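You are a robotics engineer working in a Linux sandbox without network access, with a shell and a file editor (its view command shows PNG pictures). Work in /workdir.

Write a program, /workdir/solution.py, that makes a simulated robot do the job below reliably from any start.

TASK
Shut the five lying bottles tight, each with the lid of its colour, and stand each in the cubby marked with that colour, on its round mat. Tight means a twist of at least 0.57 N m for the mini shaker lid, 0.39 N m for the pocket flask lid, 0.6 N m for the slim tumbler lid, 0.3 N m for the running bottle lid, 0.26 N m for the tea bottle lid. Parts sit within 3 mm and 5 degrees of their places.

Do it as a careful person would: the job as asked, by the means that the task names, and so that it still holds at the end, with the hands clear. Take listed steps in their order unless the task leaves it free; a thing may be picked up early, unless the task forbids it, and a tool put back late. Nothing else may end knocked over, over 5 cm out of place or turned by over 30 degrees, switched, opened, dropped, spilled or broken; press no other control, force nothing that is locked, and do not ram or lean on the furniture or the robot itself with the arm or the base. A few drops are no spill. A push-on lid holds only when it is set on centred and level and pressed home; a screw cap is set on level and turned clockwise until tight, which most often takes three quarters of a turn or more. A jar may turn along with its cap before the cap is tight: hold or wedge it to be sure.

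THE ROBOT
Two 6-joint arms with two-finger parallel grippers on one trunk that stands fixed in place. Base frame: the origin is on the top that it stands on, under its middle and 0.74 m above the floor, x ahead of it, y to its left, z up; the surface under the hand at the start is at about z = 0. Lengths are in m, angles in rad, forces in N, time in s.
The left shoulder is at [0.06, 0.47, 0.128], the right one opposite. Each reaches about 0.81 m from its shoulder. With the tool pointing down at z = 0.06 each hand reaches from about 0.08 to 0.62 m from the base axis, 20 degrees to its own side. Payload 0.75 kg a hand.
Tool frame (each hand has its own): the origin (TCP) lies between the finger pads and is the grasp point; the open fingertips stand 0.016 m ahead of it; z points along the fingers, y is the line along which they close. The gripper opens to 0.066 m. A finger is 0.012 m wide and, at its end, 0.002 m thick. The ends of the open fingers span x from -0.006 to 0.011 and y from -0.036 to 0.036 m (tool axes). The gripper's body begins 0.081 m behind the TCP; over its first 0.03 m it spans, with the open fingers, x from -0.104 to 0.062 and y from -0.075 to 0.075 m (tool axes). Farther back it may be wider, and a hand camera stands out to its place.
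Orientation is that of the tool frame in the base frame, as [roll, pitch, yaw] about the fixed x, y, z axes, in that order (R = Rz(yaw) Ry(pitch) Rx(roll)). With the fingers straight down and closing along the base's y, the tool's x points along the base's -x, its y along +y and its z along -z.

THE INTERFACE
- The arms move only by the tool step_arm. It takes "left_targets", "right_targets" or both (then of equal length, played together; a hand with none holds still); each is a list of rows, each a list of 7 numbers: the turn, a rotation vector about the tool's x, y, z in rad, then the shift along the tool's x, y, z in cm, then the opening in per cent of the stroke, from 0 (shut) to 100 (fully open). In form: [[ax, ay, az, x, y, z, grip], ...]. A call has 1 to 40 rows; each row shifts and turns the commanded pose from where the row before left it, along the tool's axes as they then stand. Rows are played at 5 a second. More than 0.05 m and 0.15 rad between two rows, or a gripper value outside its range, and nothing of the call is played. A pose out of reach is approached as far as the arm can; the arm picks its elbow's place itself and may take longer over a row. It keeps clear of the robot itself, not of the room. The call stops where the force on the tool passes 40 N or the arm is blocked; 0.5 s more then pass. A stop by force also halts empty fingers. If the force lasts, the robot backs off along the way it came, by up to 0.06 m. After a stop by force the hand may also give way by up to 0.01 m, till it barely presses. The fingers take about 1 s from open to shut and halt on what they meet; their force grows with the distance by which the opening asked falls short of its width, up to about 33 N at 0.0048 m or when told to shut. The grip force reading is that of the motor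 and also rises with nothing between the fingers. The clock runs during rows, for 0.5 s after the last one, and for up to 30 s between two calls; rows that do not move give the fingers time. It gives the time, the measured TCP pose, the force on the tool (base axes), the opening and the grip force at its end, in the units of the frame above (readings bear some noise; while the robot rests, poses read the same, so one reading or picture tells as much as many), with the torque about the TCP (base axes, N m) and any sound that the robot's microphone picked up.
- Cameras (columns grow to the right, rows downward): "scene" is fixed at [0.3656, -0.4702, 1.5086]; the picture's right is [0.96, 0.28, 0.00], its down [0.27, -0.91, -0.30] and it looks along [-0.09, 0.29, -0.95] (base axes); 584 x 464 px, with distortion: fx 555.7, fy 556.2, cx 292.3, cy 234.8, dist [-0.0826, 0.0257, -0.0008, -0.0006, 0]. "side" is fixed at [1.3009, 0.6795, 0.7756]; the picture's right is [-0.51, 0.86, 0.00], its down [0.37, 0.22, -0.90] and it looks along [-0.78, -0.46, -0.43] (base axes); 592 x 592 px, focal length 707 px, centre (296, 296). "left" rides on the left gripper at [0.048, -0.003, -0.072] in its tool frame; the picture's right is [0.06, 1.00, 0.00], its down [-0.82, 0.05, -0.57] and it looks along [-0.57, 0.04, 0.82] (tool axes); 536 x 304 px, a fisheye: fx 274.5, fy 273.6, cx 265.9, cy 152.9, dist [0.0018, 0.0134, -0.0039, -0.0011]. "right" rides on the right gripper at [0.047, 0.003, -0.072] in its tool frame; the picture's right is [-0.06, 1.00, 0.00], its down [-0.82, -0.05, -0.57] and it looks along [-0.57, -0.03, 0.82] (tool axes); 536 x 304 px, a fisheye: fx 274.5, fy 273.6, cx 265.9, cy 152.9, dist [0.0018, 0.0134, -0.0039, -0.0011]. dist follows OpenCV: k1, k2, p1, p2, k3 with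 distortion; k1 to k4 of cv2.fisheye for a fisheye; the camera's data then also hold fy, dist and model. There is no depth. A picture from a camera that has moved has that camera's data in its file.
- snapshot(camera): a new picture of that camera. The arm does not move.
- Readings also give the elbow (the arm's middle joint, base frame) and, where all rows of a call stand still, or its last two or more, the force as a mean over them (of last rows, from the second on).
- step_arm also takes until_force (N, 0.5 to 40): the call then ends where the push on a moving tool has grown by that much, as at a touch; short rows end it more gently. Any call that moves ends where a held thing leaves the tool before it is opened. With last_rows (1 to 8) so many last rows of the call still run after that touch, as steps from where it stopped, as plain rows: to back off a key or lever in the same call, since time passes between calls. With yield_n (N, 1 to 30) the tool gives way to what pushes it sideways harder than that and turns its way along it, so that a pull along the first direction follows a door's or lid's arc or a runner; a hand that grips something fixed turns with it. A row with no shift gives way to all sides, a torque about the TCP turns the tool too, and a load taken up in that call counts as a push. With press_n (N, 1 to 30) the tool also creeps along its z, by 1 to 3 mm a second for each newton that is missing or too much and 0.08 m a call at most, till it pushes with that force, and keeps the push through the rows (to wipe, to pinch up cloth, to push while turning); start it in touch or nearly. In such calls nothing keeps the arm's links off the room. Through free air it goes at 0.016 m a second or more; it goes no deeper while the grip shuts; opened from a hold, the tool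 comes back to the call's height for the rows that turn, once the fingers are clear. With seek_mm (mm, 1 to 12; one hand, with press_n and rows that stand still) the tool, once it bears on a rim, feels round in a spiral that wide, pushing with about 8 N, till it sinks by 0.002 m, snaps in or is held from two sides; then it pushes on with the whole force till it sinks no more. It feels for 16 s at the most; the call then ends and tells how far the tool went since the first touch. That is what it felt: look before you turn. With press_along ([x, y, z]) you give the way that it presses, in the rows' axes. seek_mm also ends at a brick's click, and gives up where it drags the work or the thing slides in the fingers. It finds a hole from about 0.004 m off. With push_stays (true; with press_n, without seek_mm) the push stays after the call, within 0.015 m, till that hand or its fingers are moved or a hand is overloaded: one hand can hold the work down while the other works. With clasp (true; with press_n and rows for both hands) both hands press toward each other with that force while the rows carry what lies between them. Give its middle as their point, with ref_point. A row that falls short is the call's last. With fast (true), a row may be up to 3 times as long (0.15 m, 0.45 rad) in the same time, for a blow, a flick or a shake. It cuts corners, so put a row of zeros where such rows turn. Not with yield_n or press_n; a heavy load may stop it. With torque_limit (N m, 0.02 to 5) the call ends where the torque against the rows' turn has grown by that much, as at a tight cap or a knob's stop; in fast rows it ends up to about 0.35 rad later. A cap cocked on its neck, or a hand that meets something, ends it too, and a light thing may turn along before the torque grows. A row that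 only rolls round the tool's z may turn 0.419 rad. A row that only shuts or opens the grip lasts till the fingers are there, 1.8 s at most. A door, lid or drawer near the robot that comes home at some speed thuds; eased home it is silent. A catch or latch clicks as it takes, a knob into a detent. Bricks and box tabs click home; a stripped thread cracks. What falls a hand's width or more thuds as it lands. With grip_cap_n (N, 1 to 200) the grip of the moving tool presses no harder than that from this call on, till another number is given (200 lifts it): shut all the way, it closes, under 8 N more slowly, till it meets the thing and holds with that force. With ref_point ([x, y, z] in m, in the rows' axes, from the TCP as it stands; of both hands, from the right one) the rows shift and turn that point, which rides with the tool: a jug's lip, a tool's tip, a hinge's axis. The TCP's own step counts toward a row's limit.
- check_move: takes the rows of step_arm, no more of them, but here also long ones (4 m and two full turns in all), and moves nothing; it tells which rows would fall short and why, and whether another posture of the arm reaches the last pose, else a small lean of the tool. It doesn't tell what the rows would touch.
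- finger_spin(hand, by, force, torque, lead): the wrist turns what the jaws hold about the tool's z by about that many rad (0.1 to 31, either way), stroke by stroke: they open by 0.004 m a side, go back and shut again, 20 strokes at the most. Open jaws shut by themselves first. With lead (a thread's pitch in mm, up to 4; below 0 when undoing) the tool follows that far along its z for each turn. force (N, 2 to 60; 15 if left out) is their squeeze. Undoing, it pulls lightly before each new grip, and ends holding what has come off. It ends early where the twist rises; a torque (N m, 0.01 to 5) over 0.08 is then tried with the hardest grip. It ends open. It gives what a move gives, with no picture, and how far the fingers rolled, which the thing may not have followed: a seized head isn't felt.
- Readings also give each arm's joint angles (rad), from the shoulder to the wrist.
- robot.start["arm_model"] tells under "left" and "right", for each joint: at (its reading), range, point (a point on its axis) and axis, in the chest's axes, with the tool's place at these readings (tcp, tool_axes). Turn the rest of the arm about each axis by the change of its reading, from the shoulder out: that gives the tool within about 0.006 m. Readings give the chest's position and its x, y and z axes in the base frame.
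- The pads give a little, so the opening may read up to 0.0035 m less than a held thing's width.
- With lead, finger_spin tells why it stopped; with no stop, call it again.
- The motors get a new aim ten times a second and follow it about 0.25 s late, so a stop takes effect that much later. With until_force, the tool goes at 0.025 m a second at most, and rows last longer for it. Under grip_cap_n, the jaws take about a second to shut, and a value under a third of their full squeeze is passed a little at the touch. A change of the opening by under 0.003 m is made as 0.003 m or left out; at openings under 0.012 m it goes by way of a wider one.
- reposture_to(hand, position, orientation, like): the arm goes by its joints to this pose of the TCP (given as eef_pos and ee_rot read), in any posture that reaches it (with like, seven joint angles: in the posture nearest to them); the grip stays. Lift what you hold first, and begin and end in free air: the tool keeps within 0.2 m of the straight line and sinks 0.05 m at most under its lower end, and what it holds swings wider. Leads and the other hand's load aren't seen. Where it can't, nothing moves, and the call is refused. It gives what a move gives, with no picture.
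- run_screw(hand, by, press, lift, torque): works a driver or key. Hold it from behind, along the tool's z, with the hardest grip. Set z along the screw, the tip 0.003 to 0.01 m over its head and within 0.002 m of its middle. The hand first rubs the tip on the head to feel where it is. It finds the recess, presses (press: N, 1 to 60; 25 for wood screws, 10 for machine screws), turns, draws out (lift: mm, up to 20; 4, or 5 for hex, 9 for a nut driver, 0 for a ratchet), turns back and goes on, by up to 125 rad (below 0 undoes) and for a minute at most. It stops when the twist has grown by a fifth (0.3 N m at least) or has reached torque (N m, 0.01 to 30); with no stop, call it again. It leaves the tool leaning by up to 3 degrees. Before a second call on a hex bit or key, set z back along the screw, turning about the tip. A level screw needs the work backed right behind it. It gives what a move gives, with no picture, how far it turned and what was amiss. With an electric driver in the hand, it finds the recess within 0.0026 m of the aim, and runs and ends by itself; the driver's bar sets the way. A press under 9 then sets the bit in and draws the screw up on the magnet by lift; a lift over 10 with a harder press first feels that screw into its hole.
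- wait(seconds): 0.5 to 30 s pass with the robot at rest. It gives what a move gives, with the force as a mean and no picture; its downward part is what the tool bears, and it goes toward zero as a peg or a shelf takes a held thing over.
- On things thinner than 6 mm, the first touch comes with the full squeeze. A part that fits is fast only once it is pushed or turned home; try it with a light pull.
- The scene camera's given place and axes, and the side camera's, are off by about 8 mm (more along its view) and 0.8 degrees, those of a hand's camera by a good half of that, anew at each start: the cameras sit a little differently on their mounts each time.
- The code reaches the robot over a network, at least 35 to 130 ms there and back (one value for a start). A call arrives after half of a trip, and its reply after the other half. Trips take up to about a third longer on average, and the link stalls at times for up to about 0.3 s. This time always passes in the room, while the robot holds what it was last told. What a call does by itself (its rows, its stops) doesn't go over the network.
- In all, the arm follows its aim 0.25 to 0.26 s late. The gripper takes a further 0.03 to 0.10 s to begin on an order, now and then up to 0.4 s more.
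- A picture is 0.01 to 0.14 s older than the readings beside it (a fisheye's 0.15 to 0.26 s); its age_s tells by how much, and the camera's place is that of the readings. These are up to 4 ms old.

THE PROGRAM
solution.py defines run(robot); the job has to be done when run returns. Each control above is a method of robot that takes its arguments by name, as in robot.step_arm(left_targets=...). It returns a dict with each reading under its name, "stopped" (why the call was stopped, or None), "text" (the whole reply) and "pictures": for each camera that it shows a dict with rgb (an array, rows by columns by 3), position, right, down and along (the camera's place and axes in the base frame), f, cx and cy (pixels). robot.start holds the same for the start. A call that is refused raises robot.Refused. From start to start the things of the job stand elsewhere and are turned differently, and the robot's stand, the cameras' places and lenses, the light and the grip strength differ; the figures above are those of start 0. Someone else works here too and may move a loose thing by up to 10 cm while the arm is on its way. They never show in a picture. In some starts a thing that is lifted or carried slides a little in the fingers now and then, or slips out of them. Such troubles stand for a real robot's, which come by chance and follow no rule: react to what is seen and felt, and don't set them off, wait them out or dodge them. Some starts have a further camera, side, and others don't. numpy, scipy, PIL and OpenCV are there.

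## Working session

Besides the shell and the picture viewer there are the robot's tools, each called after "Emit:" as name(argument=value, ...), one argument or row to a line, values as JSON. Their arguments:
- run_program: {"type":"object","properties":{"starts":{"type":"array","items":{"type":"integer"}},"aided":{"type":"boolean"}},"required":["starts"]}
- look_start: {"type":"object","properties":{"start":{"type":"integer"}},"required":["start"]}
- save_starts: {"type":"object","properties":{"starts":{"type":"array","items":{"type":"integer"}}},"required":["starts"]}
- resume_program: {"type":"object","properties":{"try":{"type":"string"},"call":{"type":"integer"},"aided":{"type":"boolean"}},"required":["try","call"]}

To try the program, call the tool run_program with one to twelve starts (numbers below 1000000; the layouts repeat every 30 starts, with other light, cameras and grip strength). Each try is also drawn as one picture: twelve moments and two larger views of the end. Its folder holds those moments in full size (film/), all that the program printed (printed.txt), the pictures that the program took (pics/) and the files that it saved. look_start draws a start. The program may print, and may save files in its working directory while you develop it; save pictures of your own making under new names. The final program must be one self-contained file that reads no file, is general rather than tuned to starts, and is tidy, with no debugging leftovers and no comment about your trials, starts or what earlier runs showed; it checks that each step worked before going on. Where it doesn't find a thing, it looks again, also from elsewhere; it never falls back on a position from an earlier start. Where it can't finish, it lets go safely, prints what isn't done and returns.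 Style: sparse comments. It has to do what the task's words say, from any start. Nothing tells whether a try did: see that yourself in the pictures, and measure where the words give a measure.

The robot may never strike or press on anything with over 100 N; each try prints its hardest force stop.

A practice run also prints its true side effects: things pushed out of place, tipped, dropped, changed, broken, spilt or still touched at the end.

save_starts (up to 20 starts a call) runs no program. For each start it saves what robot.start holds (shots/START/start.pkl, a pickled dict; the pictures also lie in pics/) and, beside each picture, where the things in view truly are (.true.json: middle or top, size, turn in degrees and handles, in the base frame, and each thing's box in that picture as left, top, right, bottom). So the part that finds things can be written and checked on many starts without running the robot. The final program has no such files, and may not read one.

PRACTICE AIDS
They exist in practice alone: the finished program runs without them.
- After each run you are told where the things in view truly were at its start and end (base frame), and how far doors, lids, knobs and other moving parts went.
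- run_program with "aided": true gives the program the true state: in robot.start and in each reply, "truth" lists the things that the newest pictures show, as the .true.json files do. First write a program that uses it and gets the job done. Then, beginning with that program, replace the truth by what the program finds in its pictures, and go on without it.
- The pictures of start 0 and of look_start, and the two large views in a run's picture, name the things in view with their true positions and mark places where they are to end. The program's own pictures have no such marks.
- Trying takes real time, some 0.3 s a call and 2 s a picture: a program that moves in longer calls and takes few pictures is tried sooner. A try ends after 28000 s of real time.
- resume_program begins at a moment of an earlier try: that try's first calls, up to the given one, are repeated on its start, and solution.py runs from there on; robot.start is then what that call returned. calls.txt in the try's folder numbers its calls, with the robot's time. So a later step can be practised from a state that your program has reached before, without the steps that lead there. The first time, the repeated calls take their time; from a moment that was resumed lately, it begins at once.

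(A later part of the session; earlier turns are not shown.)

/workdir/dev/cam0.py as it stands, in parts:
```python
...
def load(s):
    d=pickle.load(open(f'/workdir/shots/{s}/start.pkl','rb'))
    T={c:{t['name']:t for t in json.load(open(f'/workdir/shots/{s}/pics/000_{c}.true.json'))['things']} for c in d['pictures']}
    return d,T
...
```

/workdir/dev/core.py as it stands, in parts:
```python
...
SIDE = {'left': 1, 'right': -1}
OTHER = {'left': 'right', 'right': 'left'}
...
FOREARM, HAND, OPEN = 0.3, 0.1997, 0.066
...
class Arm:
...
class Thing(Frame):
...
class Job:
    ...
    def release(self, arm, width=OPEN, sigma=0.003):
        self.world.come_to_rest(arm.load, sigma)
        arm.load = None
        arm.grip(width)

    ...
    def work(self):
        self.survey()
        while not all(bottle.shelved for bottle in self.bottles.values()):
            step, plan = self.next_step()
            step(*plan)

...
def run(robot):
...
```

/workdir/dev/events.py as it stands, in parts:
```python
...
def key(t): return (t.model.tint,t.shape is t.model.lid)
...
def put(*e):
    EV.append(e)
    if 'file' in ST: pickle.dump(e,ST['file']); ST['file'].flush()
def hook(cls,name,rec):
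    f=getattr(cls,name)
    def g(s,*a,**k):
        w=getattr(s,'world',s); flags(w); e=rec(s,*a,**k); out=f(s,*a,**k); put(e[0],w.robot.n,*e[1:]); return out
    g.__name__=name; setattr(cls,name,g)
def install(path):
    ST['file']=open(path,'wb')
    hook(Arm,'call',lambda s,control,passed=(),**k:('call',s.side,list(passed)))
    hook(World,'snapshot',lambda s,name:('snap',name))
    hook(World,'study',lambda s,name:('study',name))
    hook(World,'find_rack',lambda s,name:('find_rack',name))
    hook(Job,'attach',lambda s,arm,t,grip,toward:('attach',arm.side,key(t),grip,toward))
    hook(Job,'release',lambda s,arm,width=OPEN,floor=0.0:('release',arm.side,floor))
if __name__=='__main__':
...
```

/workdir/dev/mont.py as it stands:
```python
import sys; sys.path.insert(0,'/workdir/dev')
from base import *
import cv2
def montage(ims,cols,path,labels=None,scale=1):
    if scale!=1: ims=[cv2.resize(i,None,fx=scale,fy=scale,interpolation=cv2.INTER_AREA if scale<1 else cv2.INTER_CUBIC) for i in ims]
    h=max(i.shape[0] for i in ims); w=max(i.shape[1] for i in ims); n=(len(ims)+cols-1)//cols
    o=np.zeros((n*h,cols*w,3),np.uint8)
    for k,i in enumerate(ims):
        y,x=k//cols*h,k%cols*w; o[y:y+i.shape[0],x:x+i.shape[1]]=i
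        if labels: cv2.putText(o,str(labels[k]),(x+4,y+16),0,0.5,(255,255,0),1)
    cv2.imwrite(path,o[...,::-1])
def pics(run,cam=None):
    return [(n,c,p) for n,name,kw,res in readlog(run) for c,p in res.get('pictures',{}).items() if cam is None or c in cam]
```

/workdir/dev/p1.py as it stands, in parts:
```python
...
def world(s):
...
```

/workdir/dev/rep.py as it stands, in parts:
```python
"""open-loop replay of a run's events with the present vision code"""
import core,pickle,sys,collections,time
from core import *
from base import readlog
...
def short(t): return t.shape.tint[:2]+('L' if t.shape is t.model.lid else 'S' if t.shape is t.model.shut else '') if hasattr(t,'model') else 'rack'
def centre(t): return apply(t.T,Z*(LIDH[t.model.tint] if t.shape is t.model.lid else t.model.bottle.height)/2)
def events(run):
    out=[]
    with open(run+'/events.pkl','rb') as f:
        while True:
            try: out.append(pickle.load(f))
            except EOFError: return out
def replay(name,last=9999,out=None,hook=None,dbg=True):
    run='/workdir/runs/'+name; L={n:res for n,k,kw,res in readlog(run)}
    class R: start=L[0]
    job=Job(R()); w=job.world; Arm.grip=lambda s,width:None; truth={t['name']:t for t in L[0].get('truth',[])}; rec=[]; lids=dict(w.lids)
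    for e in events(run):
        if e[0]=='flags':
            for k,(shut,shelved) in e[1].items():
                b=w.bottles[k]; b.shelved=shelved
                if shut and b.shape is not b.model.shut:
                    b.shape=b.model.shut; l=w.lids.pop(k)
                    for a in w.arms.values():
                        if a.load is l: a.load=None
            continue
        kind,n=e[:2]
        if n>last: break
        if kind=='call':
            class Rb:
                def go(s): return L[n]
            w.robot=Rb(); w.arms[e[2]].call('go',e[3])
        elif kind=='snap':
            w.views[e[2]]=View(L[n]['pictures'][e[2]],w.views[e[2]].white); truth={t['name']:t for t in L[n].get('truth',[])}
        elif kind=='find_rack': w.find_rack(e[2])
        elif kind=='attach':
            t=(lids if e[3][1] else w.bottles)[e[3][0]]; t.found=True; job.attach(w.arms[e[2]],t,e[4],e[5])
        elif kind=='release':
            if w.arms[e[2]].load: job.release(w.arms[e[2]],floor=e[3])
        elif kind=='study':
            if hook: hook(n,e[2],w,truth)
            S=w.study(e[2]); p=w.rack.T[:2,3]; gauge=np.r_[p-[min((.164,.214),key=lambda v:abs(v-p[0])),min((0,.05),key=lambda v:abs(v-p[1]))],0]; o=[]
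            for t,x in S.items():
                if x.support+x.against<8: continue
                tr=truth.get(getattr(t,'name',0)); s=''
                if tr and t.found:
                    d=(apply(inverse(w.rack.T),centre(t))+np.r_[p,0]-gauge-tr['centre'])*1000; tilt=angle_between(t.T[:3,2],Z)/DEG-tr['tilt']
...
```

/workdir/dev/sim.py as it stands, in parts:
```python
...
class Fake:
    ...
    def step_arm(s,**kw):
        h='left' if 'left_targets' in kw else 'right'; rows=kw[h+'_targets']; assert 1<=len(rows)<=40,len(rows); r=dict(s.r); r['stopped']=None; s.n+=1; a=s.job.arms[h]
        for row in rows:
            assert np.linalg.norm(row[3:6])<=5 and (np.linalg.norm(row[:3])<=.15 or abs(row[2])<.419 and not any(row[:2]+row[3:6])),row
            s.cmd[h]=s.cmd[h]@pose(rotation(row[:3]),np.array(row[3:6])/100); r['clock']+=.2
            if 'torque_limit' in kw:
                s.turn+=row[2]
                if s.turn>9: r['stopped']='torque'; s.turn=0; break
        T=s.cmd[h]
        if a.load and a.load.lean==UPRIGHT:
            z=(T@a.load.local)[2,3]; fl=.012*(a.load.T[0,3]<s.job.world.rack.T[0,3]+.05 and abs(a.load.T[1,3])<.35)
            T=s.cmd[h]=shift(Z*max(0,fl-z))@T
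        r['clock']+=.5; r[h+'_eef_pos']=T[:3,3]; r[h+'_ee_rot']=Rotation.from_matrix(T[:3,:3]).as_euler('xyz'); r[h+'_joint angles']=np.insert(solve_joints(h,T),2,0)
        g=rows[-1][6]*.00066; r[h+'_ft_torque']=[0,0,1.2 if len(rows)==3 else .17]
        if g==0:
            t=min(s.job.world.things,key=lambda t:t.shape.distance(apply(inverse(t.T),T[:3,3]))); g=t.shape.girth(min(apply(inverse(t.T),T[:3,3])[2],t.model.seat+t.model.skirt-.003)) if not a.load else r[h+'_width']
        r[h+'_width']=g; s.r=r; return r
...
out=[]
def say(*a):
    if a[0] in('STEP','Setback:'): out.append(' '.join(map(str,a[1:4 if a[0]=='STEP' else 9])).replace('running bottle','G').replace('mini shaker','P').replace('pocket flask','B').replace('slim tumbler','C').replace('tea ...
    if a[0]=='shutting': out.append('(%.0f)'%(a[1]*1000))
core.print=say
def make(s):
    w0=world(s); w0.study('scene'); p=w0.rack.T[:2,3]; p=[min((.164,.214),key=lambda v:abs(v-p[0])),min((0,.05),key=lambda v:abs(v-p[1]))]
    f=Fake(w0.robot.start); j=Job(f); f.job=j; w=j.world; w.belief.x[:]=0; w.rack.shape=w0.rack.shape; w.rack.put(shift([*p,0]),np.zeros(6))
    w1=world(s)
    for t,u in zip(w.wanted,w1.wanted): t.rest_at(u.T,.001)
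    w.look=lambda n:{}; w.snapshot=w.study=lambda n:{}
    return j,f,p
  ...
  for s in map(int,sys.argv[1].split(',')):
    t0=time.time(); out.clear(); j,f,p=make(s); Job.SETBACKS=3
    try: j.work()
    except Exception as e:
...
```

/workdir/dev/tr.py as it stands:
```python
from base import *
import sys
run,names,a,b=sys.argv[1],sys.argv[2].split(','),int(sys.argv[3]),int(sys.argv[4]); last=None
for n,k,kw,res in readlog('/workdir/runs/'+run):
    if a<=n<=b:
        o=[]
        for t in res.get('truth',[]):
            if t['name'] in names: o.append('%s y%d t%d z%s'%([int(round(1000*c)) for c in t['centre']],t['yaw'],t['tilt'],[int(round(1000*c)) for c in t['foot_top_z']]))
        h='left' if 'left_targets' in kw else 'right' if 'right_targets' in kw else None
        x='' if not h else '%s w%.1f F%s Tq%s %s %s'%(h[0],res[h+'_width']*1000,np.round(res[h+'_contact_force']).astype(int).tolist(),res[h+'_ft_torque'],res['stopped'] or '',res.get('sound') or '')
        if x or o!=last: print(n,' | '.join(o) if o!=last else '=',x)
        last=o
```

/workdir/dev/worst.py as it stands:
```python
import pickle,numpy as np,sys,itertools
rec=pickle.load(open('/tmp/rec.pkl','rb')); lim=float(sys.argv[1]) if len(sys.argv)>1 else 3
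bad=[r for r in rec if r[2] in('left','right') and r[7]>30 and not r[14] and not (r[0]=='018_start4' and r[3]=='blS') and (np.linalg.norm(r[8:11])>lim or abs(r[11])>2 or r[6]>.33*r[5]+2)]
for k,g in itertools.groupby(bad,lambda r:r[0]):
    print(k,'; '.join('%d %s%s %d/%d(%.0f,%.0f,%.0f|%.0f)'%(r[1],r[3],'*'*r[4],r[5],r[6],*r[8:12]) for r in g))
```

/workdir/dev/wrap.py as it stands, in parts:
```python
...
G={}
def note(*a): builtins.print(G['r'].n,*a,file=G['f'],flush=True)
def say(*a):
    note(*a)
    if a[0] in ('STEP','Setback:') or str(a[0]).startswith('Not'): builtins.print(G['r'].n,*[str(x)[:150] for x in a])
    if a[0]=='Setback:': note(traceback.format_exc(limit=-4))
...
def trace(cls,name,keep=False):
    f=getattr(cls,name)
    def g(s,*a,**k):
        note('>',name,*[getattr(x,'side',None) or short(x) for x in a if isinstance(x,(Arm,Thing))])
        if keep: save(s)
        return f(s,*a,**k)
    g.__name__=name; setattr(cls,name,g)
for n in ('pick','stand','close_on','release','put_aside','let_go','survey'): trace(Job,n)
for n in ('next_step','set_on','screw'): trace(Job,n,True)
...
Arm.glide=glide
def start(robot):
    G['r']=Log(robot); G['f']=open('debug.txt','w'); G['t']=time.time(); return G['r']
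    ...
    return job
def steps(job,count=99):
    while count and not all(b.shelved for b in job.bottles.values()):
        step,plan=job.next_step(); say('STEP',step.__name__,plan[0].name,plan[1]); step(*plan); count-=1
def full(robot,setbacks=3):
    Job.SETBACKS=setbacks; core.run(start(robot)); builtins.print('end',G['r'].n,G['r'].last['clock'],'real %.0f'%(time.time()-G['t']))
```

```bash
        return poses[arm.space().rating(poses).argmax()]

    def crown(self, bottle, heading, above=0.0):
        return twirled(bottle.T, level(heading)) @ shift(Z * above) @ crown_grip(bottle)

    def set_on(self, arm, bottle, lid):
        """Sets the held lid on the bottle's neck."""
        heading, mouth = 20 * DEG * SIDE[arm.side], bottle.shape.height

        def over(height, aside=0.0):
            return twirled(bottle.T, level(heading)) @ shift([0, aside, mouth + height]) @ inverse(lid.local)

        def sunk():
            return apply(inverse(bottle.T), lid.T[:3, 3])[2] < mouth - 0.0055

        for _ in range(3):
            arm.travel(over(0.014, 0.04 * SIDE[arm.side]), 0.01)
            self.watch(arm, bottle)
            arm.glide(over(0.008))
            for _ in range(2):
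                self.watch(arm, lid)
                arm.settle(over(0.005))
            arm.glide(over(-0.009), 0.02)
            if not sunk():
                arm.glide(shift(-Z * 0.003) @ arm.T, 0.02)
            if not sunk():
                arm.play([], 2, press_n=6, seek_mm=5)
            if sunk():
                self.world.centre(lid, bottle, mouth, [0, 1])
                arm.load, bottle.shape, lid.found = None, bottle.model.shut, False
                return
            arm.settle(over(0.016), 0.004)
            lid.unsettle(0.003)
            bottle.unsettle(0.001)
        raise Trouble('the %s does not go onto the neck' % lid.name)

    def take_crown(self, arm, bottle):
        """Takes the lid afresh, at the start of a stroke."""
        above = max(0, bottle.model.travel - bottle.model.lead * bottle.turned) - 0.002
        arm.grip(OPEN)
        arm.settle(self.crown(bottle, arm.heading, above), 0.003)
        arm.roll(arm.heading - SWEEP[0], 0.35)
        arm.settle(self.crown(bottle, SWEEP[0], above), 0.002)
        height = crown_grip(bottle)[2, 3]
        self.squeeze(arm, bottle, height)
        self.world.centre(arm.tool, bottle, height, [1])

    def stroke(self, arm, bottle, end, **options):
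        start = arm.heading
        stopped = arm.roll(start - end, 0.13, bottle.model.lead, **options)
        bottle.turned += start - arm.heading
        return stopped

    def screw(self, arm, bottle):
        """Turns the lid clockwise, stroke by stroke, till it takes its twist with a margin."""
        margins, snug = [1.25, 1.12, 1.08, 1.04], False
        for _ in range(14):
            self.take_crown(arm, bottle)
            if not snug:
                snug = self.stroke(arm, bottle, SWEEP[-1], torque_limit=0.15)
                if snug and bottle.turned < 4:  # too early to be tight: it has caught
                    self.stroke(arm, bottle, SWEEP[0])
                    snug = False
            elif arm.roll(0.3, 0.02, torque_limit=margins[0] * bottle.model.twist):
                arm.roll(0.07, 0.015)  # a stop makes the wrist spring back, so end on a forward twist
                break
            elif arm.twist < 0.33:
                snug = False
            elif len(margins) > 1:
                margins.pop(0)
            else:
                self.slipping.append(bottle)
                break
        else:
            raise Trouble('the %s lid does not get tight' % bottle.model.name)
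        bottle.tight = True
        arm.grip(OPEN)

    # ------------------------------------------------------------ standing a bottle in its cubby

    def off_mat(self, bottle):
        return (bottle.T - cubby(self.world, bottle, 0))[:3, 3] * [1, 1, 0]

    def slide(self, arm, place, grip, way, start, end):
        path = solve_joints(arm.side, lane(place, grip, way, np.linspace(start, end, 9)))
        if not followable(path):
            raise Trouble('the %s arm cannot follow the way to the cubby' % arm.side)
        arm.follow(path, 0.04)

    def carry_in(self, arm, heading):
        bottle = arm.load

        def hover():
            return shift(Z * HOVER) @ cubby(self.world, bottle, heading)

        room, way = plan_lane(self.world, arm.side, bottle, inverse(bottle.local), hover(), True)
        if room < -0.003:
            raise Trouble('the way to the %s cubby is not free' % bottle.model.tint)
        arm.travel(lane(hover(), inverse(bottle.local), way, np.ones(1))[0], 0.012)
        for start, end in ((1, 0.8), (0.8, 0.4), (0.4, 0)):
            self.watch(arm, bottle)
            self.slide(arm, hover(), inverse(bottle.local), way, start, end)

    def seat(self, arm, heading, bias):
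        """Lowers the load onto its mat, and again with a better aim if it strays on the way down."""
        bottle, stray = arm.load, np.zeros(3)
        for retry in range(4):
            if retry:
                arm.settle(shift(Z * 0.008) @ arm.T, 0.003)
            bottle.unsettle(0.0007)
            self.watch(arm, bottle)
            aimed = shift(-bias - stray) @ cubby(self.world, bottle, heading)
            arm.settle(shift(Z * 0.006) @ aimed @ inverse(bottle.local), 0.0015)
            self.lower(arm, aimed)
            miss = self.off_mat(bottle) + bias
            if np.linalg.norm(miss) < 0.0013:
                return
            stray += miss / 2

    def shelve(self, bottle, side, grip, heading):
        world, arm = self.world, self.arms[side]
        toward, bias = cubby(world, bottle, heading)[:3, 0], np.zeros(3)

        def reach(*shares):
            for start, end in zip(shares, shares[1:]):
                self.slide(arm, twirled(bottle.T, toward), grip, way, start, end)
                self.watch(arm, bottle)

        self.park(self.arms[OTHER[side]])
        if world.floor(bottle.middle):
            way = plan_lane(world, side, bottle, grip, twirled(bottle.T, toward), False)[1]
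            arm.travel(lane(twirled(bottle.T, toward), grip, way, np.ones(1))[0], 0.012)
            arm.grip(release_width(bottle, grip))
            self.watch(arm, bottle)
            reach(1, 0.6)
        else:
            self.pick(arm, bottle, grip)
            self.carry_in(arm, heading)
        for tolerance in (0.0016, 0.0016, 0.0018, 0.002, 0.0023, np.inf):
            if arm.load:
                self.seat(arm, heading, bias)
                self.release(arm, release_width(bottle, grip))
                way = plan_lane(world, side, bottle, grip, twirled(bottle.T, toward), False)[1]
                reach(0, 0.6)
                bias = (bias + self.off_mat(bottle) / 2).clip(-0.003, 0.003)
            if np.linalg.norm(self.off_mat(bottle)) < tolerance:
                break
            reach(0.6, 0.35, 0)
            self.close_on(arm, bottle, grip, toward)
            arm.settle(shift(Z * 0.008) @ arm.T, 0.003)
        reach(0.6, 1)
        arm.grip(OPEN)
        bottle.shelved = bottle.lean == UPRIGHT and np.linalg.norm(self.off_mat(bottle)) < 0.0025
        if not bottle.shelved:
            raise Trouble('the %s is off its mat' % bottle.name)

    # ------------------------------------------------------------ choosing what to do

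    def direct_step(self):
        """The shelving or shutting that is best done next, and how much room it has."""
        world = self.world
        pending = [bottle for bottle in self.bottles.values() if bottle.found and not bottle.shelved]
        for bottle in sorted(pending, key=lambda b: abs(b.middle[1])):
            if bottle.tight and bottle.lean == UPRIGHT:
                score, plan = plan_shelving(world, bottle)
                if score > FEASIBLE:
                    return np.inf, self.shelve, plan
        ready = [b for b in pending if not b.tight and (b.capped or self.lids[b.model.tint].found)]
        score, plan = max((plan_shutting(world, bottle) for bottle in ready), key=lambda p: p[0], default=(-1, None))
        return score, self.shut, plan

    def room_after(self, thing, spot):
        """How much room the next direct step would have with a thing moved to a spot."""
        saved, state = self.world.belief.copy(), dict(vars(thing))
        thing.rest_at(spot, 0)
        score = self.direct_step()[0]
        self.world.belief.restore(saved)
        vars(thing).update(state)
        return score

    def next_step(self):
        world = self.world
        world.look(self.fixed[0])
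        for world.nudge in (0.0, 0.016):
            score, step, plan = self.direct_step()
            movable = [t for t in world.things if not t.shelved and t.moves < 4 and not world.floor(t.middle)]
            for thing in movable if score < np.inf else ():
                if thing.tight and (thing.lean != UPRIGHT or abs(thing.middle[1]) < 0.3):
                    value, move, _ = plan_moving(world, thing)
                    if value > 0:
                        return self.move, move
            if score > ROOMY:
                return step, plan
            clearing = []
            for thing in sorted(movable, key=lambda t: 0.2 * t.moves + abs(t.middle[1])):
                value, move, spot = plan_moving(world, thing)
                if value > 0 and self.room_after(thing, spot) > max(score, FEASIBLE) + 0.002:
                    return self.move, move
                if value > 0 and not thing.moves:
                    clearing.append(move)
            if score > FEASIBLE:
                return step, plan
            if clearing and (world.nudge or abs(clearing[0][0].middle[1]) < 0.25):
                return self.move, clearing[0]
        raise Trouble('nothing more is in sight and within reach')

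    # ------------------------------------------------------------ getting over a setback

    def free_hand(self, arm):
        """Lets go of what stands by itself, notes a drop, and backs off."""
        if arm.load:
            arm.grip(0)
            if arm.width < 0.02:
                self.release(arm, 0, 0.012)
            elif self.world.borne(arm.load):
                self.release(arm, arm.width + 0.008)
        elif arm.width > 0.02 and not arm.opening:
            arm.grip(arm.width + 0.012)
        arm.withdraw()

    def put_down_here(self, arm):
        """Lowers the load straight down till it is borne, and lets go."""
        spheres = arm.load.shape.spheres()
        height = (apply(arm.load.T, spheres[:, :3])[:, 2] - spheres[:, 3]).min() - self.world.floor(arm.load.middle)
        self.attempt(lambda: arm.glide(shift(-Z * (height + 0.004)) @ arm.T, 0.03, until_force=15))
        self.release(arm, OPEN, 0.012)
        arm.withdraw()

    def let_go(self):
        """Sets down whatever is still held and takes both hands out of the way."""
        for arm in sorted(self.arms.values(), key=lambda arm: -arm.T[2, 3]):
            self.attempt(self.free_hand, arm)
        for arm in sorted(self.arms.values(), key=lambda arm: 1 + arm.load.is_lid if arm.load else 0):
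            for step in (self.put_aside, self.put_aside, self.put_down_here):
                if arm.load and not self.attempt(step, arm):
                    self.attempt(self.free_hand, arm)
            if not self.attempt(self.park, arm):
                self.attempt(arm.withdraw)
            if not arm.load and arm.opening < 100:
                self.attempt(arm.grip, OPEN)

    def work(self):
        self.survey()
        while not all(bottle.shelved for bottle in self.bottles.values()):
            step, plan = self.next_step()
            step(*plan)

    def progress(self):
        return sum(bottle.capped + bottle.tight + int(bottle.shelved) for bottle in self.bottles.values())


def run(robot):
    job, best, setbacks = Job(robot), 0, 0
    while setbacks < job.PATIENCE and not job.attempt(job.work):
        setbacks = 1 if job.progress() > best else setbacks + 1
        best = max(best, job.progress())
        job.let_go()
    job.let_go()
    for bottle in job.bottles.values():
        if not bottle.tight:
            print('Not done: the %s is not shut tight.' % bottle.name)
        if bottle in job.slipping:
            print('Not sure: the %s slipped in the fingers before its lid took the full twist.' % bottle.name)
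        if not bottle.shelved:
            print('Not done: the %s is not on its mat.' % bottle.name)
EOF
python3 dev/build.py; cd dev; python3 -c "import core"
```

```text
(no output)
```

```bash
cd /workdir/dev; python3 - <<'EOF'
def sub(path,a,b,count=1):
    s=open(path).read(); assert a in s,(path,a); open(path,'w').write(s.replace(a,b,count))
sub('events.py',"lambda s,arm,width=OPEN,floor=0.0:('release',arm.side,floor))","""lambda s,arm,width=OPEN,sigma=.003:('release',arm.side,sigma))
    hook(World,'centre',lambda s,frame,t,h,axes:('centre',key(frame) if isinstance(frame,Thing) else frame.parent.side,key(t),h,axes))
    un=Thing.unsettle
    def unsettle(t,by=.008):
        if sys._getframe(1).f_code.co_name in('seat','set_on'): put('unsettle',0,key(t),by)
        un(t,by)
    Thing.unsettle=unsettle""")
sub('events.py',"import core,pickle\n","import core,pickle,sys\n")
sub('rep.py',"b.shape=b.model.shut; l=w.lids.pop(k)","b.shape=b.model.shut; l=w.lids[k]; l.found=False")
sub('rep.py',"job.release(w.arms[e[2]],floor=e[3])","job.release(w.arms[e[2]],sigma=.003 if name<'019' else e[3])\n        elif kind=='centre': w.centre(w.arms[e[2]].tool if e[2] in SIDE else lids[e[2][0]],w.bottles[e[3][0]],*e[4:])\n        elif kind=='unsettle': (lids if e[2][1] else w.bottles)[e[2][0]].unsettle(e[3])")
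sub('rep.py',"    class R: start=L[0]\n","    class R: start=L[0]; Refused=KeyError\n")
s=open('wrap.py').read()
s=s.replace("for n in ('pick','stand','close_on','release','put_aside','let_go','survey'): trace(Job,n)","for n in ('pick','stand','close_on','release','put_aside','let_go','survey','seat','carry_in','free_hand','put_down_here'): trace(Job,n)")
s=s.replace("def start(robot):","""_next=Job.next_step
def next_step(j):
    step,plan=_next(j); say('STEP',step.__name__,short(plan[0]),plan[1][0],j.world.reading['clock'],'nudge'*bool(j.world.nudge)); return step,plan
Job.next_step=next_step
_roll=Arm.roll
def roll(a,angle,step,lead=0.,**k):
    h=a.heading; s=_roll(a,angle,step,lead,**k); o=a.world.arms[OTHER[a.side]]
    if step<.3: note('  roll %.2f of %.2f'%(h-a.heading,angle),k,'STOP'*bool(s),'tw %.2f hw %.1f'%(a.twist,o.width*1000),'turned %.1f'%(o.load.turned if o.load else 0),a.world.reading.get('sound') or '')
    return s
Arm.roll=roll
_call=Arm.call
def call(a,*x,**k):
    r=_call(a,*x,**k)
    if r.get('sound') or r['stopped'] and 'torque_limit' not in k: note('  event',r.get('sound'),r['stopped'])
    if 'seek_mm' in k: note('  seek')
    return r
Arm.call=call
_off=Job.off_mat
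def off(j,b):
    d=_off(j,b); note('  off',short(b),'held'*bool(b.parent),(d[:2]*1000).round(1)); return d
Job.off_mat=off
def start(robot):""")
a=s.index("def steps(job")
s=s[:a]+"""def steps(job,count=99):
    while count and not all(b.shelved for b in job.bottles.values()):
        step,plan=job.next_step(); step(*plan); count-=1
def full(robot,patience=3):
    import events
    r=start(robot); events.install('events.pkl'); Job.PATIENCE=patience
    try: core.run(r)
    except Exception: note(traceback.format_exc()); builtins.print('CRASH',traceback.format_exc(limit=-2)[-500:])
    builtins.print('end',G['r'].n,G['r'].last['clock'],'real %.0f'%(time.time()-G['t']))
"""
s=s.replace("""    if a[0] in ('STEP','Setback:') or str(a[0]).startswith('Not')""","""    if a[0] in ('Setback:',) or str(a[0]).startswith('Not')""")
open('wrap.py','w').write(s)
s=open('sim.py').read()
s=s.replace("if s.turn>9: r['stopped']='torque'; s.turn=0; break","if s.turn>9: r['stopped']='torque'; s.turn*=kw['torque_limit']<.2; break")
s=s.replace("    if a[0]=='shutting': out.append('(%.0f)'%(a[1]*1000))\n","""_next=Job.next_step
def next_step(j):
    step,plan=_next(j); say('STEP',step.__name__,plan[0].name,plan[1]+'!'*bool(j.world.nudge)); return step,plan
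Job.next_step=next_step
""")
s=s.replace("Job.SETBACKS=3\n    try: j.work()","Job.PATIENCE=2; core.Job=lambda r:j\n    try: core.run(f)")
s=s.replace("w.look=lambda n:{}; w.snapshot=w.study=lambda n:{}","w.look=lambda n:{}; w.snapshot=w.study=lambda n:{}; w.find=lambda *a:False")
open('sim.py','w').write(s)
EOF
export OMP_NUM_THREADS=1; python3 rep.py 018_start1,018_start2,018_start4,018_start6; python3 worst.py 4 | head -40
```

```text
blS cubby  n 12 sup 0.42 ag 0.01 worst ag/sup 0.49  xy med 1.4 p90 7.4 max 9.3  z 0.1+-0.0 tilt rms 0.3 max 1.0
crS cubby  n 17 sup 0.44 ag 0.00 worst ag/sup 0.00  xy med 1.1 p90 1.7 max 1.7  z -0.2+-0.0 tilt rms 0.0 max 0.0
grS cubby  n 20 sup 0.74 ag 0.03 worst ag/sup 0.35  xy med 0.6 p90 1.1 max 5.0  z -0.0+-0.0 tilt rms 0.0 max 0.0
orS cubby  n 30 sup 0.58 ag 0.03 worst ag/sup 0.41  xy med 1.8 p90 34.5 max 41.7  z 0.1+-0.0 tilt rms 0.2 max 1.0
piS cubby  n 15 sup 0.82 ag 0.00 worst ag/sup 0.03  xy med 0.5 p90 0.9 max 1.2  z -0.5+-0.0 tilt rms 0.0 max 0.0
bl  hand   n 20 sup 0.69 ag 0.00 worst ag/sup 0.01  xy med 0.5 p90 1.2 max 2.9  z -0.3+-0.7 tilt rms 0.3 max 0.6
blL hand   n 16 sup 0.82 ag 0.01 worst ag/sup 0.04  xy med 0.9 p90 1.3 max 1.5  z 0.7+-0.6 tilt rms 0.6 max 1.2
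blS hand   n 18 sup 0.72 ag 0.01 worst ag/sup 0.07  xy med 1.1 p90 1.8 max 1.9  z 0.2+-2.1 tilt rms 0.3 max 0.7
cr  hand   n 13 sup 0.64 ag 0.02 worst ag/sup 0.16  xy med 0.7 p90 1.1 max 3.5  z 0.6+-0.8 tilt rms 0.4 max 0.8
crL hand   n 18 sup 0.69 ag 0.04 worst ag/sup 0.18  xy med 0.8 p90 1.7 max 1.9  z -0.9+-0.7 tilt rms 1.1 max 2.3
crS hand   n 19 sup 0.64 ag 0.00 worst ag/sup 0.01  xy med 1.0 p90 1.3 max 1.4  z -0.2+-0.9 tilt rms 0.4 max 0.6
gr  hand   n 16 sup 0.62 ag 0.02 worst ag/sup 0.21  xy med 0.7 p90 3.3 max 4.9  z 0.5+-2.2 tilt rms 1.1 max 2.2
grL hand   n 17 sup 0.71 ag 0.01 worst ag/sup 0.07  xy med 0.9 p90 2.3 max 3.2  z -0.5+-1.1 tilt rms 0.6 max 1.4
grS hand   n 14 sup 0.64 ag 0.01 worst ag/sup 0.08  xy med 0.5 p90 0.9 max 1.4  z -0.1+-0.5 tilt rms 0.4 max 0.6
or  hand   n 14 sup 0.84 ag 0.00 worst ag/sup 0.05  xy med 0.8 p90 1.2 max 2.2  z 0.5+-0.6 tilt rms 0.5 max 0.7
orL hand   n 18 sup 0.91 ag 0.00 worst ag/sup 0.03  xy med 1.1 p90 1.5 max 2.0  z 0.5+-0.6 tilt rms 0.6 max 1.0
orS hand   n 12 sup 0.74 ag 0.03 worst ag/sup 0.19  xy med 1.6 p90 3.4 max 3.6  z -0.5+-0.6 tilt rms 2.0 max 3.3
pi  hand   n 18 sup 0.68 ag 0.03 worst ag/sup 0.35  xy med 1.1 p90 1.7 max 3.4  z -0.2+-1.2 tilt rms 0.5 max 1.4
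piL hand   n 17 sup 0.76 ag 0.01 worst ag/sup 0.11  xy med 1.2 p90 1.9 max 2.0  z -0.5+-0.5 tilt rms 0.5 max 1.2
piS hand   n 18 sup 0.74 ag 0.00 worst ag/sup 0.03  xy med 0.8 p90 1.2 max 1.3  z -0.5+-0.5 tilt rms 0.6 max 0.9
bl  lying  n 44 sup 0.81 ag 0.01 worst ag/sup 0.07  xy med 0.4 p90 0.7 max 0.9  z -0.4+-0.0 tilt rms 0.0 max 0.0
cr  lying  n 70 sup 0.70 ag 0.01 worst ag/sup 0.12  xy med 0.9 p90 1.5 max 2.6  z 0.2+-0.0 tilt rms 0.0 max 0.0
gr  lying  n 39 sup 0.82 ag 0.02 worst ag/sup 0.07  xy med 1.0 p90 1.7 max 1.9  z -0.5+-0.0 tilt rms 0.0 max 0.0
or  lying  n 45 sup 0.77 ag 0.01 worst ag/sup 0.26  xy med 0.5 p90 1.2 max 3.5  z -0.4+-0.0 tilt rms 0.0 max 0.0
pi  lying  n 27 sup 0.85 ag 0.03 worst ag/sup 0.18  xy med 0.9 p90 2.3 max 2.5  z -0.5+-0.0 tilt rms 0.0 max 0.0
bl  table  n  4 sup 0.80 ag 0.00 worst ag/sup 0.01  xy med 1.3 p90 1.5 max 1.5  z 0.1+-0.0 tilt rms 0.0 max 0.0
blL table  n 40 sup 0.87 ag 0.01 worst ag/sup 0.07  xy med 0.6 p90 1.3 max 1.9  z 0.2+-0.0 tilt rms 0.0 max 0.0
blS table  n 16 sup 0.80 ag 0.01 worst ag/sup 0.09  xy med 1.4 p90 2.4 max 2.5  z 0.1+-0.0 tilt rms 0.0 max 0.0
cr  table  n  3 sup 0.62 ag 0.11 worst ag/sup 0.18  xy med 0.9 p90 1.8 max 2.1  z -0.3+-0.0 tilt rms 0.0 max 0.0
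crL table  n 40 sup 0.77 ag 0.01 worst ag/sup 0.11  xy med 0.3 p90 0.8 max 0.9  z -0.5+-0.0 tilt rms 0.0 max 0.0
crS table  n 12 sup 0.71 ag 0.04 worst ag/sup 0.32  xy med 0.7 p90 1.7 max 1.9  z -0.3+-0.0 tilt rms 0.0 max 0.0
gr  table  n  4 sup 0.68 ag 0.06 worst ag/sup 0.16  xy med 1.2 p90 1.5 max 1.5  z -0.0+-0.0 tilt rms 0.0 max 0.0
grL table  n 43 sup 0.77 ag 0.02 worst ag/sup 0.16  xy med 0.5 p90 1.0 max 6.5  z -0.7+-0.0 tilt rms 0.0 max 0.0
grS table  n  8 sup 0.69 ag 0.03 worst ag/sup 0.12  xy med 1.1 p90 2.0 max 2.1  z 0.0+-0.0 tilt rms 0.0 max 0.0
or  table  n  3 sup 0.65 ag 0.02 worst ag/sup 0.07  xy med 1.8 p90 1.9 max 1.9  z 0.0+-0.0 tilt rms 0.0 max 0.0
orL table  n 70 sup 0.91 ag 0.01 worst ag/sup 0.10  xy med 0.4 p90 0.9 max 1.7  z 0.3+-0.0 tilt rms 0.0 max 0.0
orS table  n 12 sup 0.70 ag 0.03 worst ag/sup 0.40  xy med 1.3 p90 6.8 max 9.4  z 0.0+-0.0 tilt rms 0.0 max 0.0
pi  table  n  3 sup 0.62 ag 0.03 worst ag/sup 0.11  xy med 1.4 p90 2.9 max 3.3  z -0.5+-0.0 tilt rms 0.0 max 0.0
piL table  n 24 sup 0.81 ag 0.02 worst ag/sup 0.17  xy med 0.6 p90 1.1 max 1.8  z -0.5+-0.0 tilt rms 0.0 max 0.0
piS table  n 12 sup 0.72 ag 0.04 worst ag/sup 0.16  xy med 1.0 p90 1.5 max 1.6  z -0.5+-0.0 tilt rms 0.0 max 0.0
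t 75.49708461761475
018_start1 203 orS 71/12(3,-7,0|0); 217 orS* 72/14(-1,2,1|3); 219 orS* 104/9(-2,1,0|-3); 221 orS* 106/10(-3,0,-1|-3); 223 orS* 106/4(-3,-1,-0|-3); 225 orS* 24/0(-4,0,1|-3); 233 orS 9/0(-9,3,0|-1); 235 orS 39/2(14,-30,0|0); 247 orS 16/6(17,-22,0|0); 284 orS 23/5(23,-26,0|0); 289 orS 30/2(23,-26,0|0); 345 orS 35/2(23,-26,0|0); 348 orS 19/9(28,-22,0|0); 350 orS 7/5(29,-21,0|0); 360 orS 7/12(29,-21,0|0); 407 orS 13/0(31,-18,0|0); 411 orS 14/0(32,-17,0|0); 459 orS 19/10(27,-17,0|0); 462 orS 23/6(26,-16,0|0); 467 orS 48/1(-23,-7,0|0); 472 orS 50/2(-21,-7,0|0); 538 grL* 77/2(3,-1,-3|-0); 544 grL 63/0(6,-3,-1|0); 546 grL 75/0(5,-2,-1|0); 548 grL 73/1(5,-2,-1|0); 551 grL 86/0(4,-1,-1|0); 574 orS 31/6(-10,-5,0|0); 574 grL* 21/0(0,-2,-4|-1); 628 orS 29/5(-38,-16,0|0)
018_start2 285 blS* 95/2(1,2,7|0); 287 blS* 86/0(1,0,6|1); 299 blS 22/2(8,5,0|-1); 301 blS 17/10(7,4,0|0); 396 orS 48/21(2,-9,0|0)
018_start4 11 or 10/6(-3,10,-0|0); 415 gr* 85/1(3,0,-2|1); 417 gr* 82/3(0,-2,5|-0); 551 grS 29/9(4,-3,0|0); 687 grS 26/11(2,-2,0|0)
018_start6 43 pi* 28/11(-1,1,-0|-0); 405 crL* 70/8(1,0,-1|2); 551 gr* 37/8(1,-5,6|-2)
```

```bash
cd /workdir/dev; cat mz.py | head -20; python3 mz.py 018_start1/203,018_start2/396,018_start1/217,018_start1/223,018_start1/225,018_start1/233 2 1.3; awk '$1>=200 && $1<=247' ../runs/018_start1/rep.txt | cut -c1-200; python3 tr.py 018_start1 "tea bottle" 198 236 | cut -c1-120
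```

```text
from mont import *
import sys,os
# mz.py run/n[:x0:y0:x1:y1],... cols scale gamma
cols=int(sys.argv[2]); sc=float(sys.argv[3]); gam=float(sys.argv[4]) if len(sys.argv)>4 else .7
ims=[];names=[];cache={}
for spec in sys.argv[1].split(','):
    if '/' in spec: run,spec=spec.split('/')
    if run not in cache: cache={run:{n:p['rgb'] for n,c,p in pics('/workdir/runs/'+run)}}
    n,*b=map(int,spec.split(':')); x0,y0,x1,y1=b or (0,0,999,999)
    im=cache[run][n][y0:y1,x0:x1]; im=(255*(im/255.)**gam).astype(np.uint8)
    im=cv2.resize(im,None,fx=sc,fy=sc,interpolation=cv2.INTER_CUBIC)
    f='/workdir/runs/%s/dbg_%03d.npy'%(run,n)
    if os.path.exists(f) and len(sys.argv)<=5:
        for x,y,k in np.load(f): cv2.circle(im,(int((x+.5-x0)*sc),int((y+.5-y0)*sc)),1,[(90,90,255),(0,255,0),(255,0,0)][int(k)],-1)
    ims.append(im); names.append('%s %d'%(run[-2:],n))
montage(ims,cols,'/workdir/pics/m.png',names)
203 look right bl:3/9(0,-0,-0) orS:71/12(3,-7,0)
207 look right rack:55/0 orS:109/0(1,-2,0) blL:31/0(0,-0,0) crL:22/0(0,0,-0) grL:24/0(-0,0,-1)
209 look right rack:45/0 orS:118/0(0,-1,0) blL:16/0(0,-0,0) crL:24/0(0,0,-0) grL:30/0(-0,0,-1)
213 look right rack:16/0 orS:109/0(0,-1,0) grL:21/0(-0,0,-1)
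217 look right orS*:72/14(-1,2,1|3) grL:19/0(-0,0,-1)
219 look right orS*:104/9(-2,1,0|-3) blL:50/1(0,-0,0) crL:16/1(0,0,-0)
221 look right rack:18/0 orS*:106/10(-3,0,-1|-3) blL:16/0(0,-0,0)
223 look right rack:15/1 orS*:106/4(-3,-1,-0|-3)
225 look right rack:16/1 orS*:24/0(-4,0,1|-3)
233 look right orS:9/0(-9,3,0)
235 look right rack:56/3 orS:39/2(14,-30,0)
241 look scene bl:38/2(-0,-0,-0) cr:34/1(1,0,0) gr:44/0(0,-1,-1) orS:13/0(15,-29,0) blL:51/3(0,-0,0) crL:24/2(1,-0,-0) grL:27/0(-1,0,-1)
243 look left rack:14/0 bl:61/0(1,-0,-0) gr:45/0(2,-0,-1) crL:31/1(0,1,-0) grL:15/0(-0,0,-1)
245 look left bl:59/0(1,-0,-0) cr:24/0(1,-0,0) gr:46/0(1,-1,-1) blL:40/0(0,-0,0) crL:35/1(0,1,-0) grL:26/0(-0,0,-1)
247 look left rack:146/0 bl:42/0(0,-0,-0) cr:37/3(1,1,0) orS:16/6(17,-22,0) blL:47/0(-0,0,0) crL:35/1(0,1,-0)
198 [377, 44, 84] y-160 t1 z[9, 159] l w49.4 F[-2, 2, 1] Tq[-0.16, -0.02, 0.5]  
199 = l w66.0 F[0, 0, 0] Tq[-0.04, -0.09, 0.1]  
200 [377, 44, 84] y-160 t1 z[8, 159] l w66.0 F[-10, 15, -6] Tq[-0.11, -0.02, 0.05]  
201 [377, 41, 76] y-160 t2 z[0, 151] r w65.7 F[-2, -2, 0] Tq[0.18, 0.09, 0.02]  
202 [377, 43, 75] y-160 t0 z[0, 150] r w65.7 F[8, 7, -5] Tq[-0.03, 0.04, -0.18]  
204 = l w66.0 F[4, 1, 4] Tq[-0.05, 0.01, 0.01]  
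205 = r w65.7 F[-3, -3, 2] Tq[0.03, -0.05, 0.11]  
206 = r w65.7 F[1, 0, -5] Tq[0.04, 0.1, -0.12]  
208 = r w65.7 F[-5, -5, 1] Tq[-0.15, 0.02, 0.08]  
210 = r w65.7 F[-1, -1, 3] Tq[-0.17, 0.06, 0.04]  
211 = r w65.7 F[10, 6, -2] Tq[0.08, -0.05, -0.07]  
212 = r w65.7 F[-9, -9, 0] Tq[-0.15, 0.01, 0.08]  
214 = r w65.7 F[-11, -10, 1] Tq[-0.05, -0.13, -0.09]  
215 = r w50.5 F[0, -2, 2] Tq[-0.19, -0.08, 0.06]  
216 [377, 43, 97] y-160 t0 z[22, 172] r w50.5 F[-1, -1, -6] Tq[0.07, -0.08, -0.04]  
218 [299, -29, 102] y-120 t19 z[22, 183] r w50.5 F[11, 12, -2] Tq[0.07, 0.02, -0.16]  
220 [285, -18, 101] y-113 t16 z[21, 181] r w50.5 F[-8, -9, -2] Tq[-0.04, -0.13, -0.13]  
222 [253, 0, 97] y-102 t10 z[18, 176] r w50.5 F[-8, -12, -2] Tq[-0.1, -0.1, -0.09]  
224 [218, 1, 91] y-100 t4 z[14, 167] r w50.5 F[10, 16, -2] Tq[-0.19, -0.04, 0.05]  
226 [216, 0, 89] y-100 t3 z[13, 165] r w50.5 F[9, 13, -4] Tq[-0.02, -0.13, 0.1]  
227 [217, 0, 90] y-100 t3 z[14, 166] r w50.5 F[0, 2, -7] Tq[0.05, 0.13, 0.12]  
228 [219, 0, 90] y-100 t4 z[13, 166] r w50.5 F[0, 2, -6] Tq[-0.04, 0.11, -0.01]  
229 [220, 0, 89] y-100 t4 z[12, 165] r w50.5 F[5, 5, 5] Tq[-0.21, 0.04, 0.1]  
230 [220, -1, 89] y-100 t4 z[12, 165] r w50.5 F[12, 14, -1] Tq[0.1, 0.09, 0.11]  
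231 [220, -2, 89] y-100 t4 z[12, 165] r w50.5 F[-4, -7, 6] Tq[0.04, -0.19, -0.13]  
232 [224, -1, 88] y-100 t1 z[12, 163] r w59.5 F[0, 0, 3] Tq[0.01, 0.11, 0.0]  
233 [225, -3, 87] y-100 t1 z[12, 163] 
234 [225, -2, 87] y-100 t0 z[12, 162] r w59.5 F[11, 12, -2] Tq[-0.03, 0.03, 0.15]  
236 [223, -2, 87] y-97 t0 z[12, 162] r w56.9 F[24, 27, 3] Tq[-1.18, 0.46, 1.35]  
```

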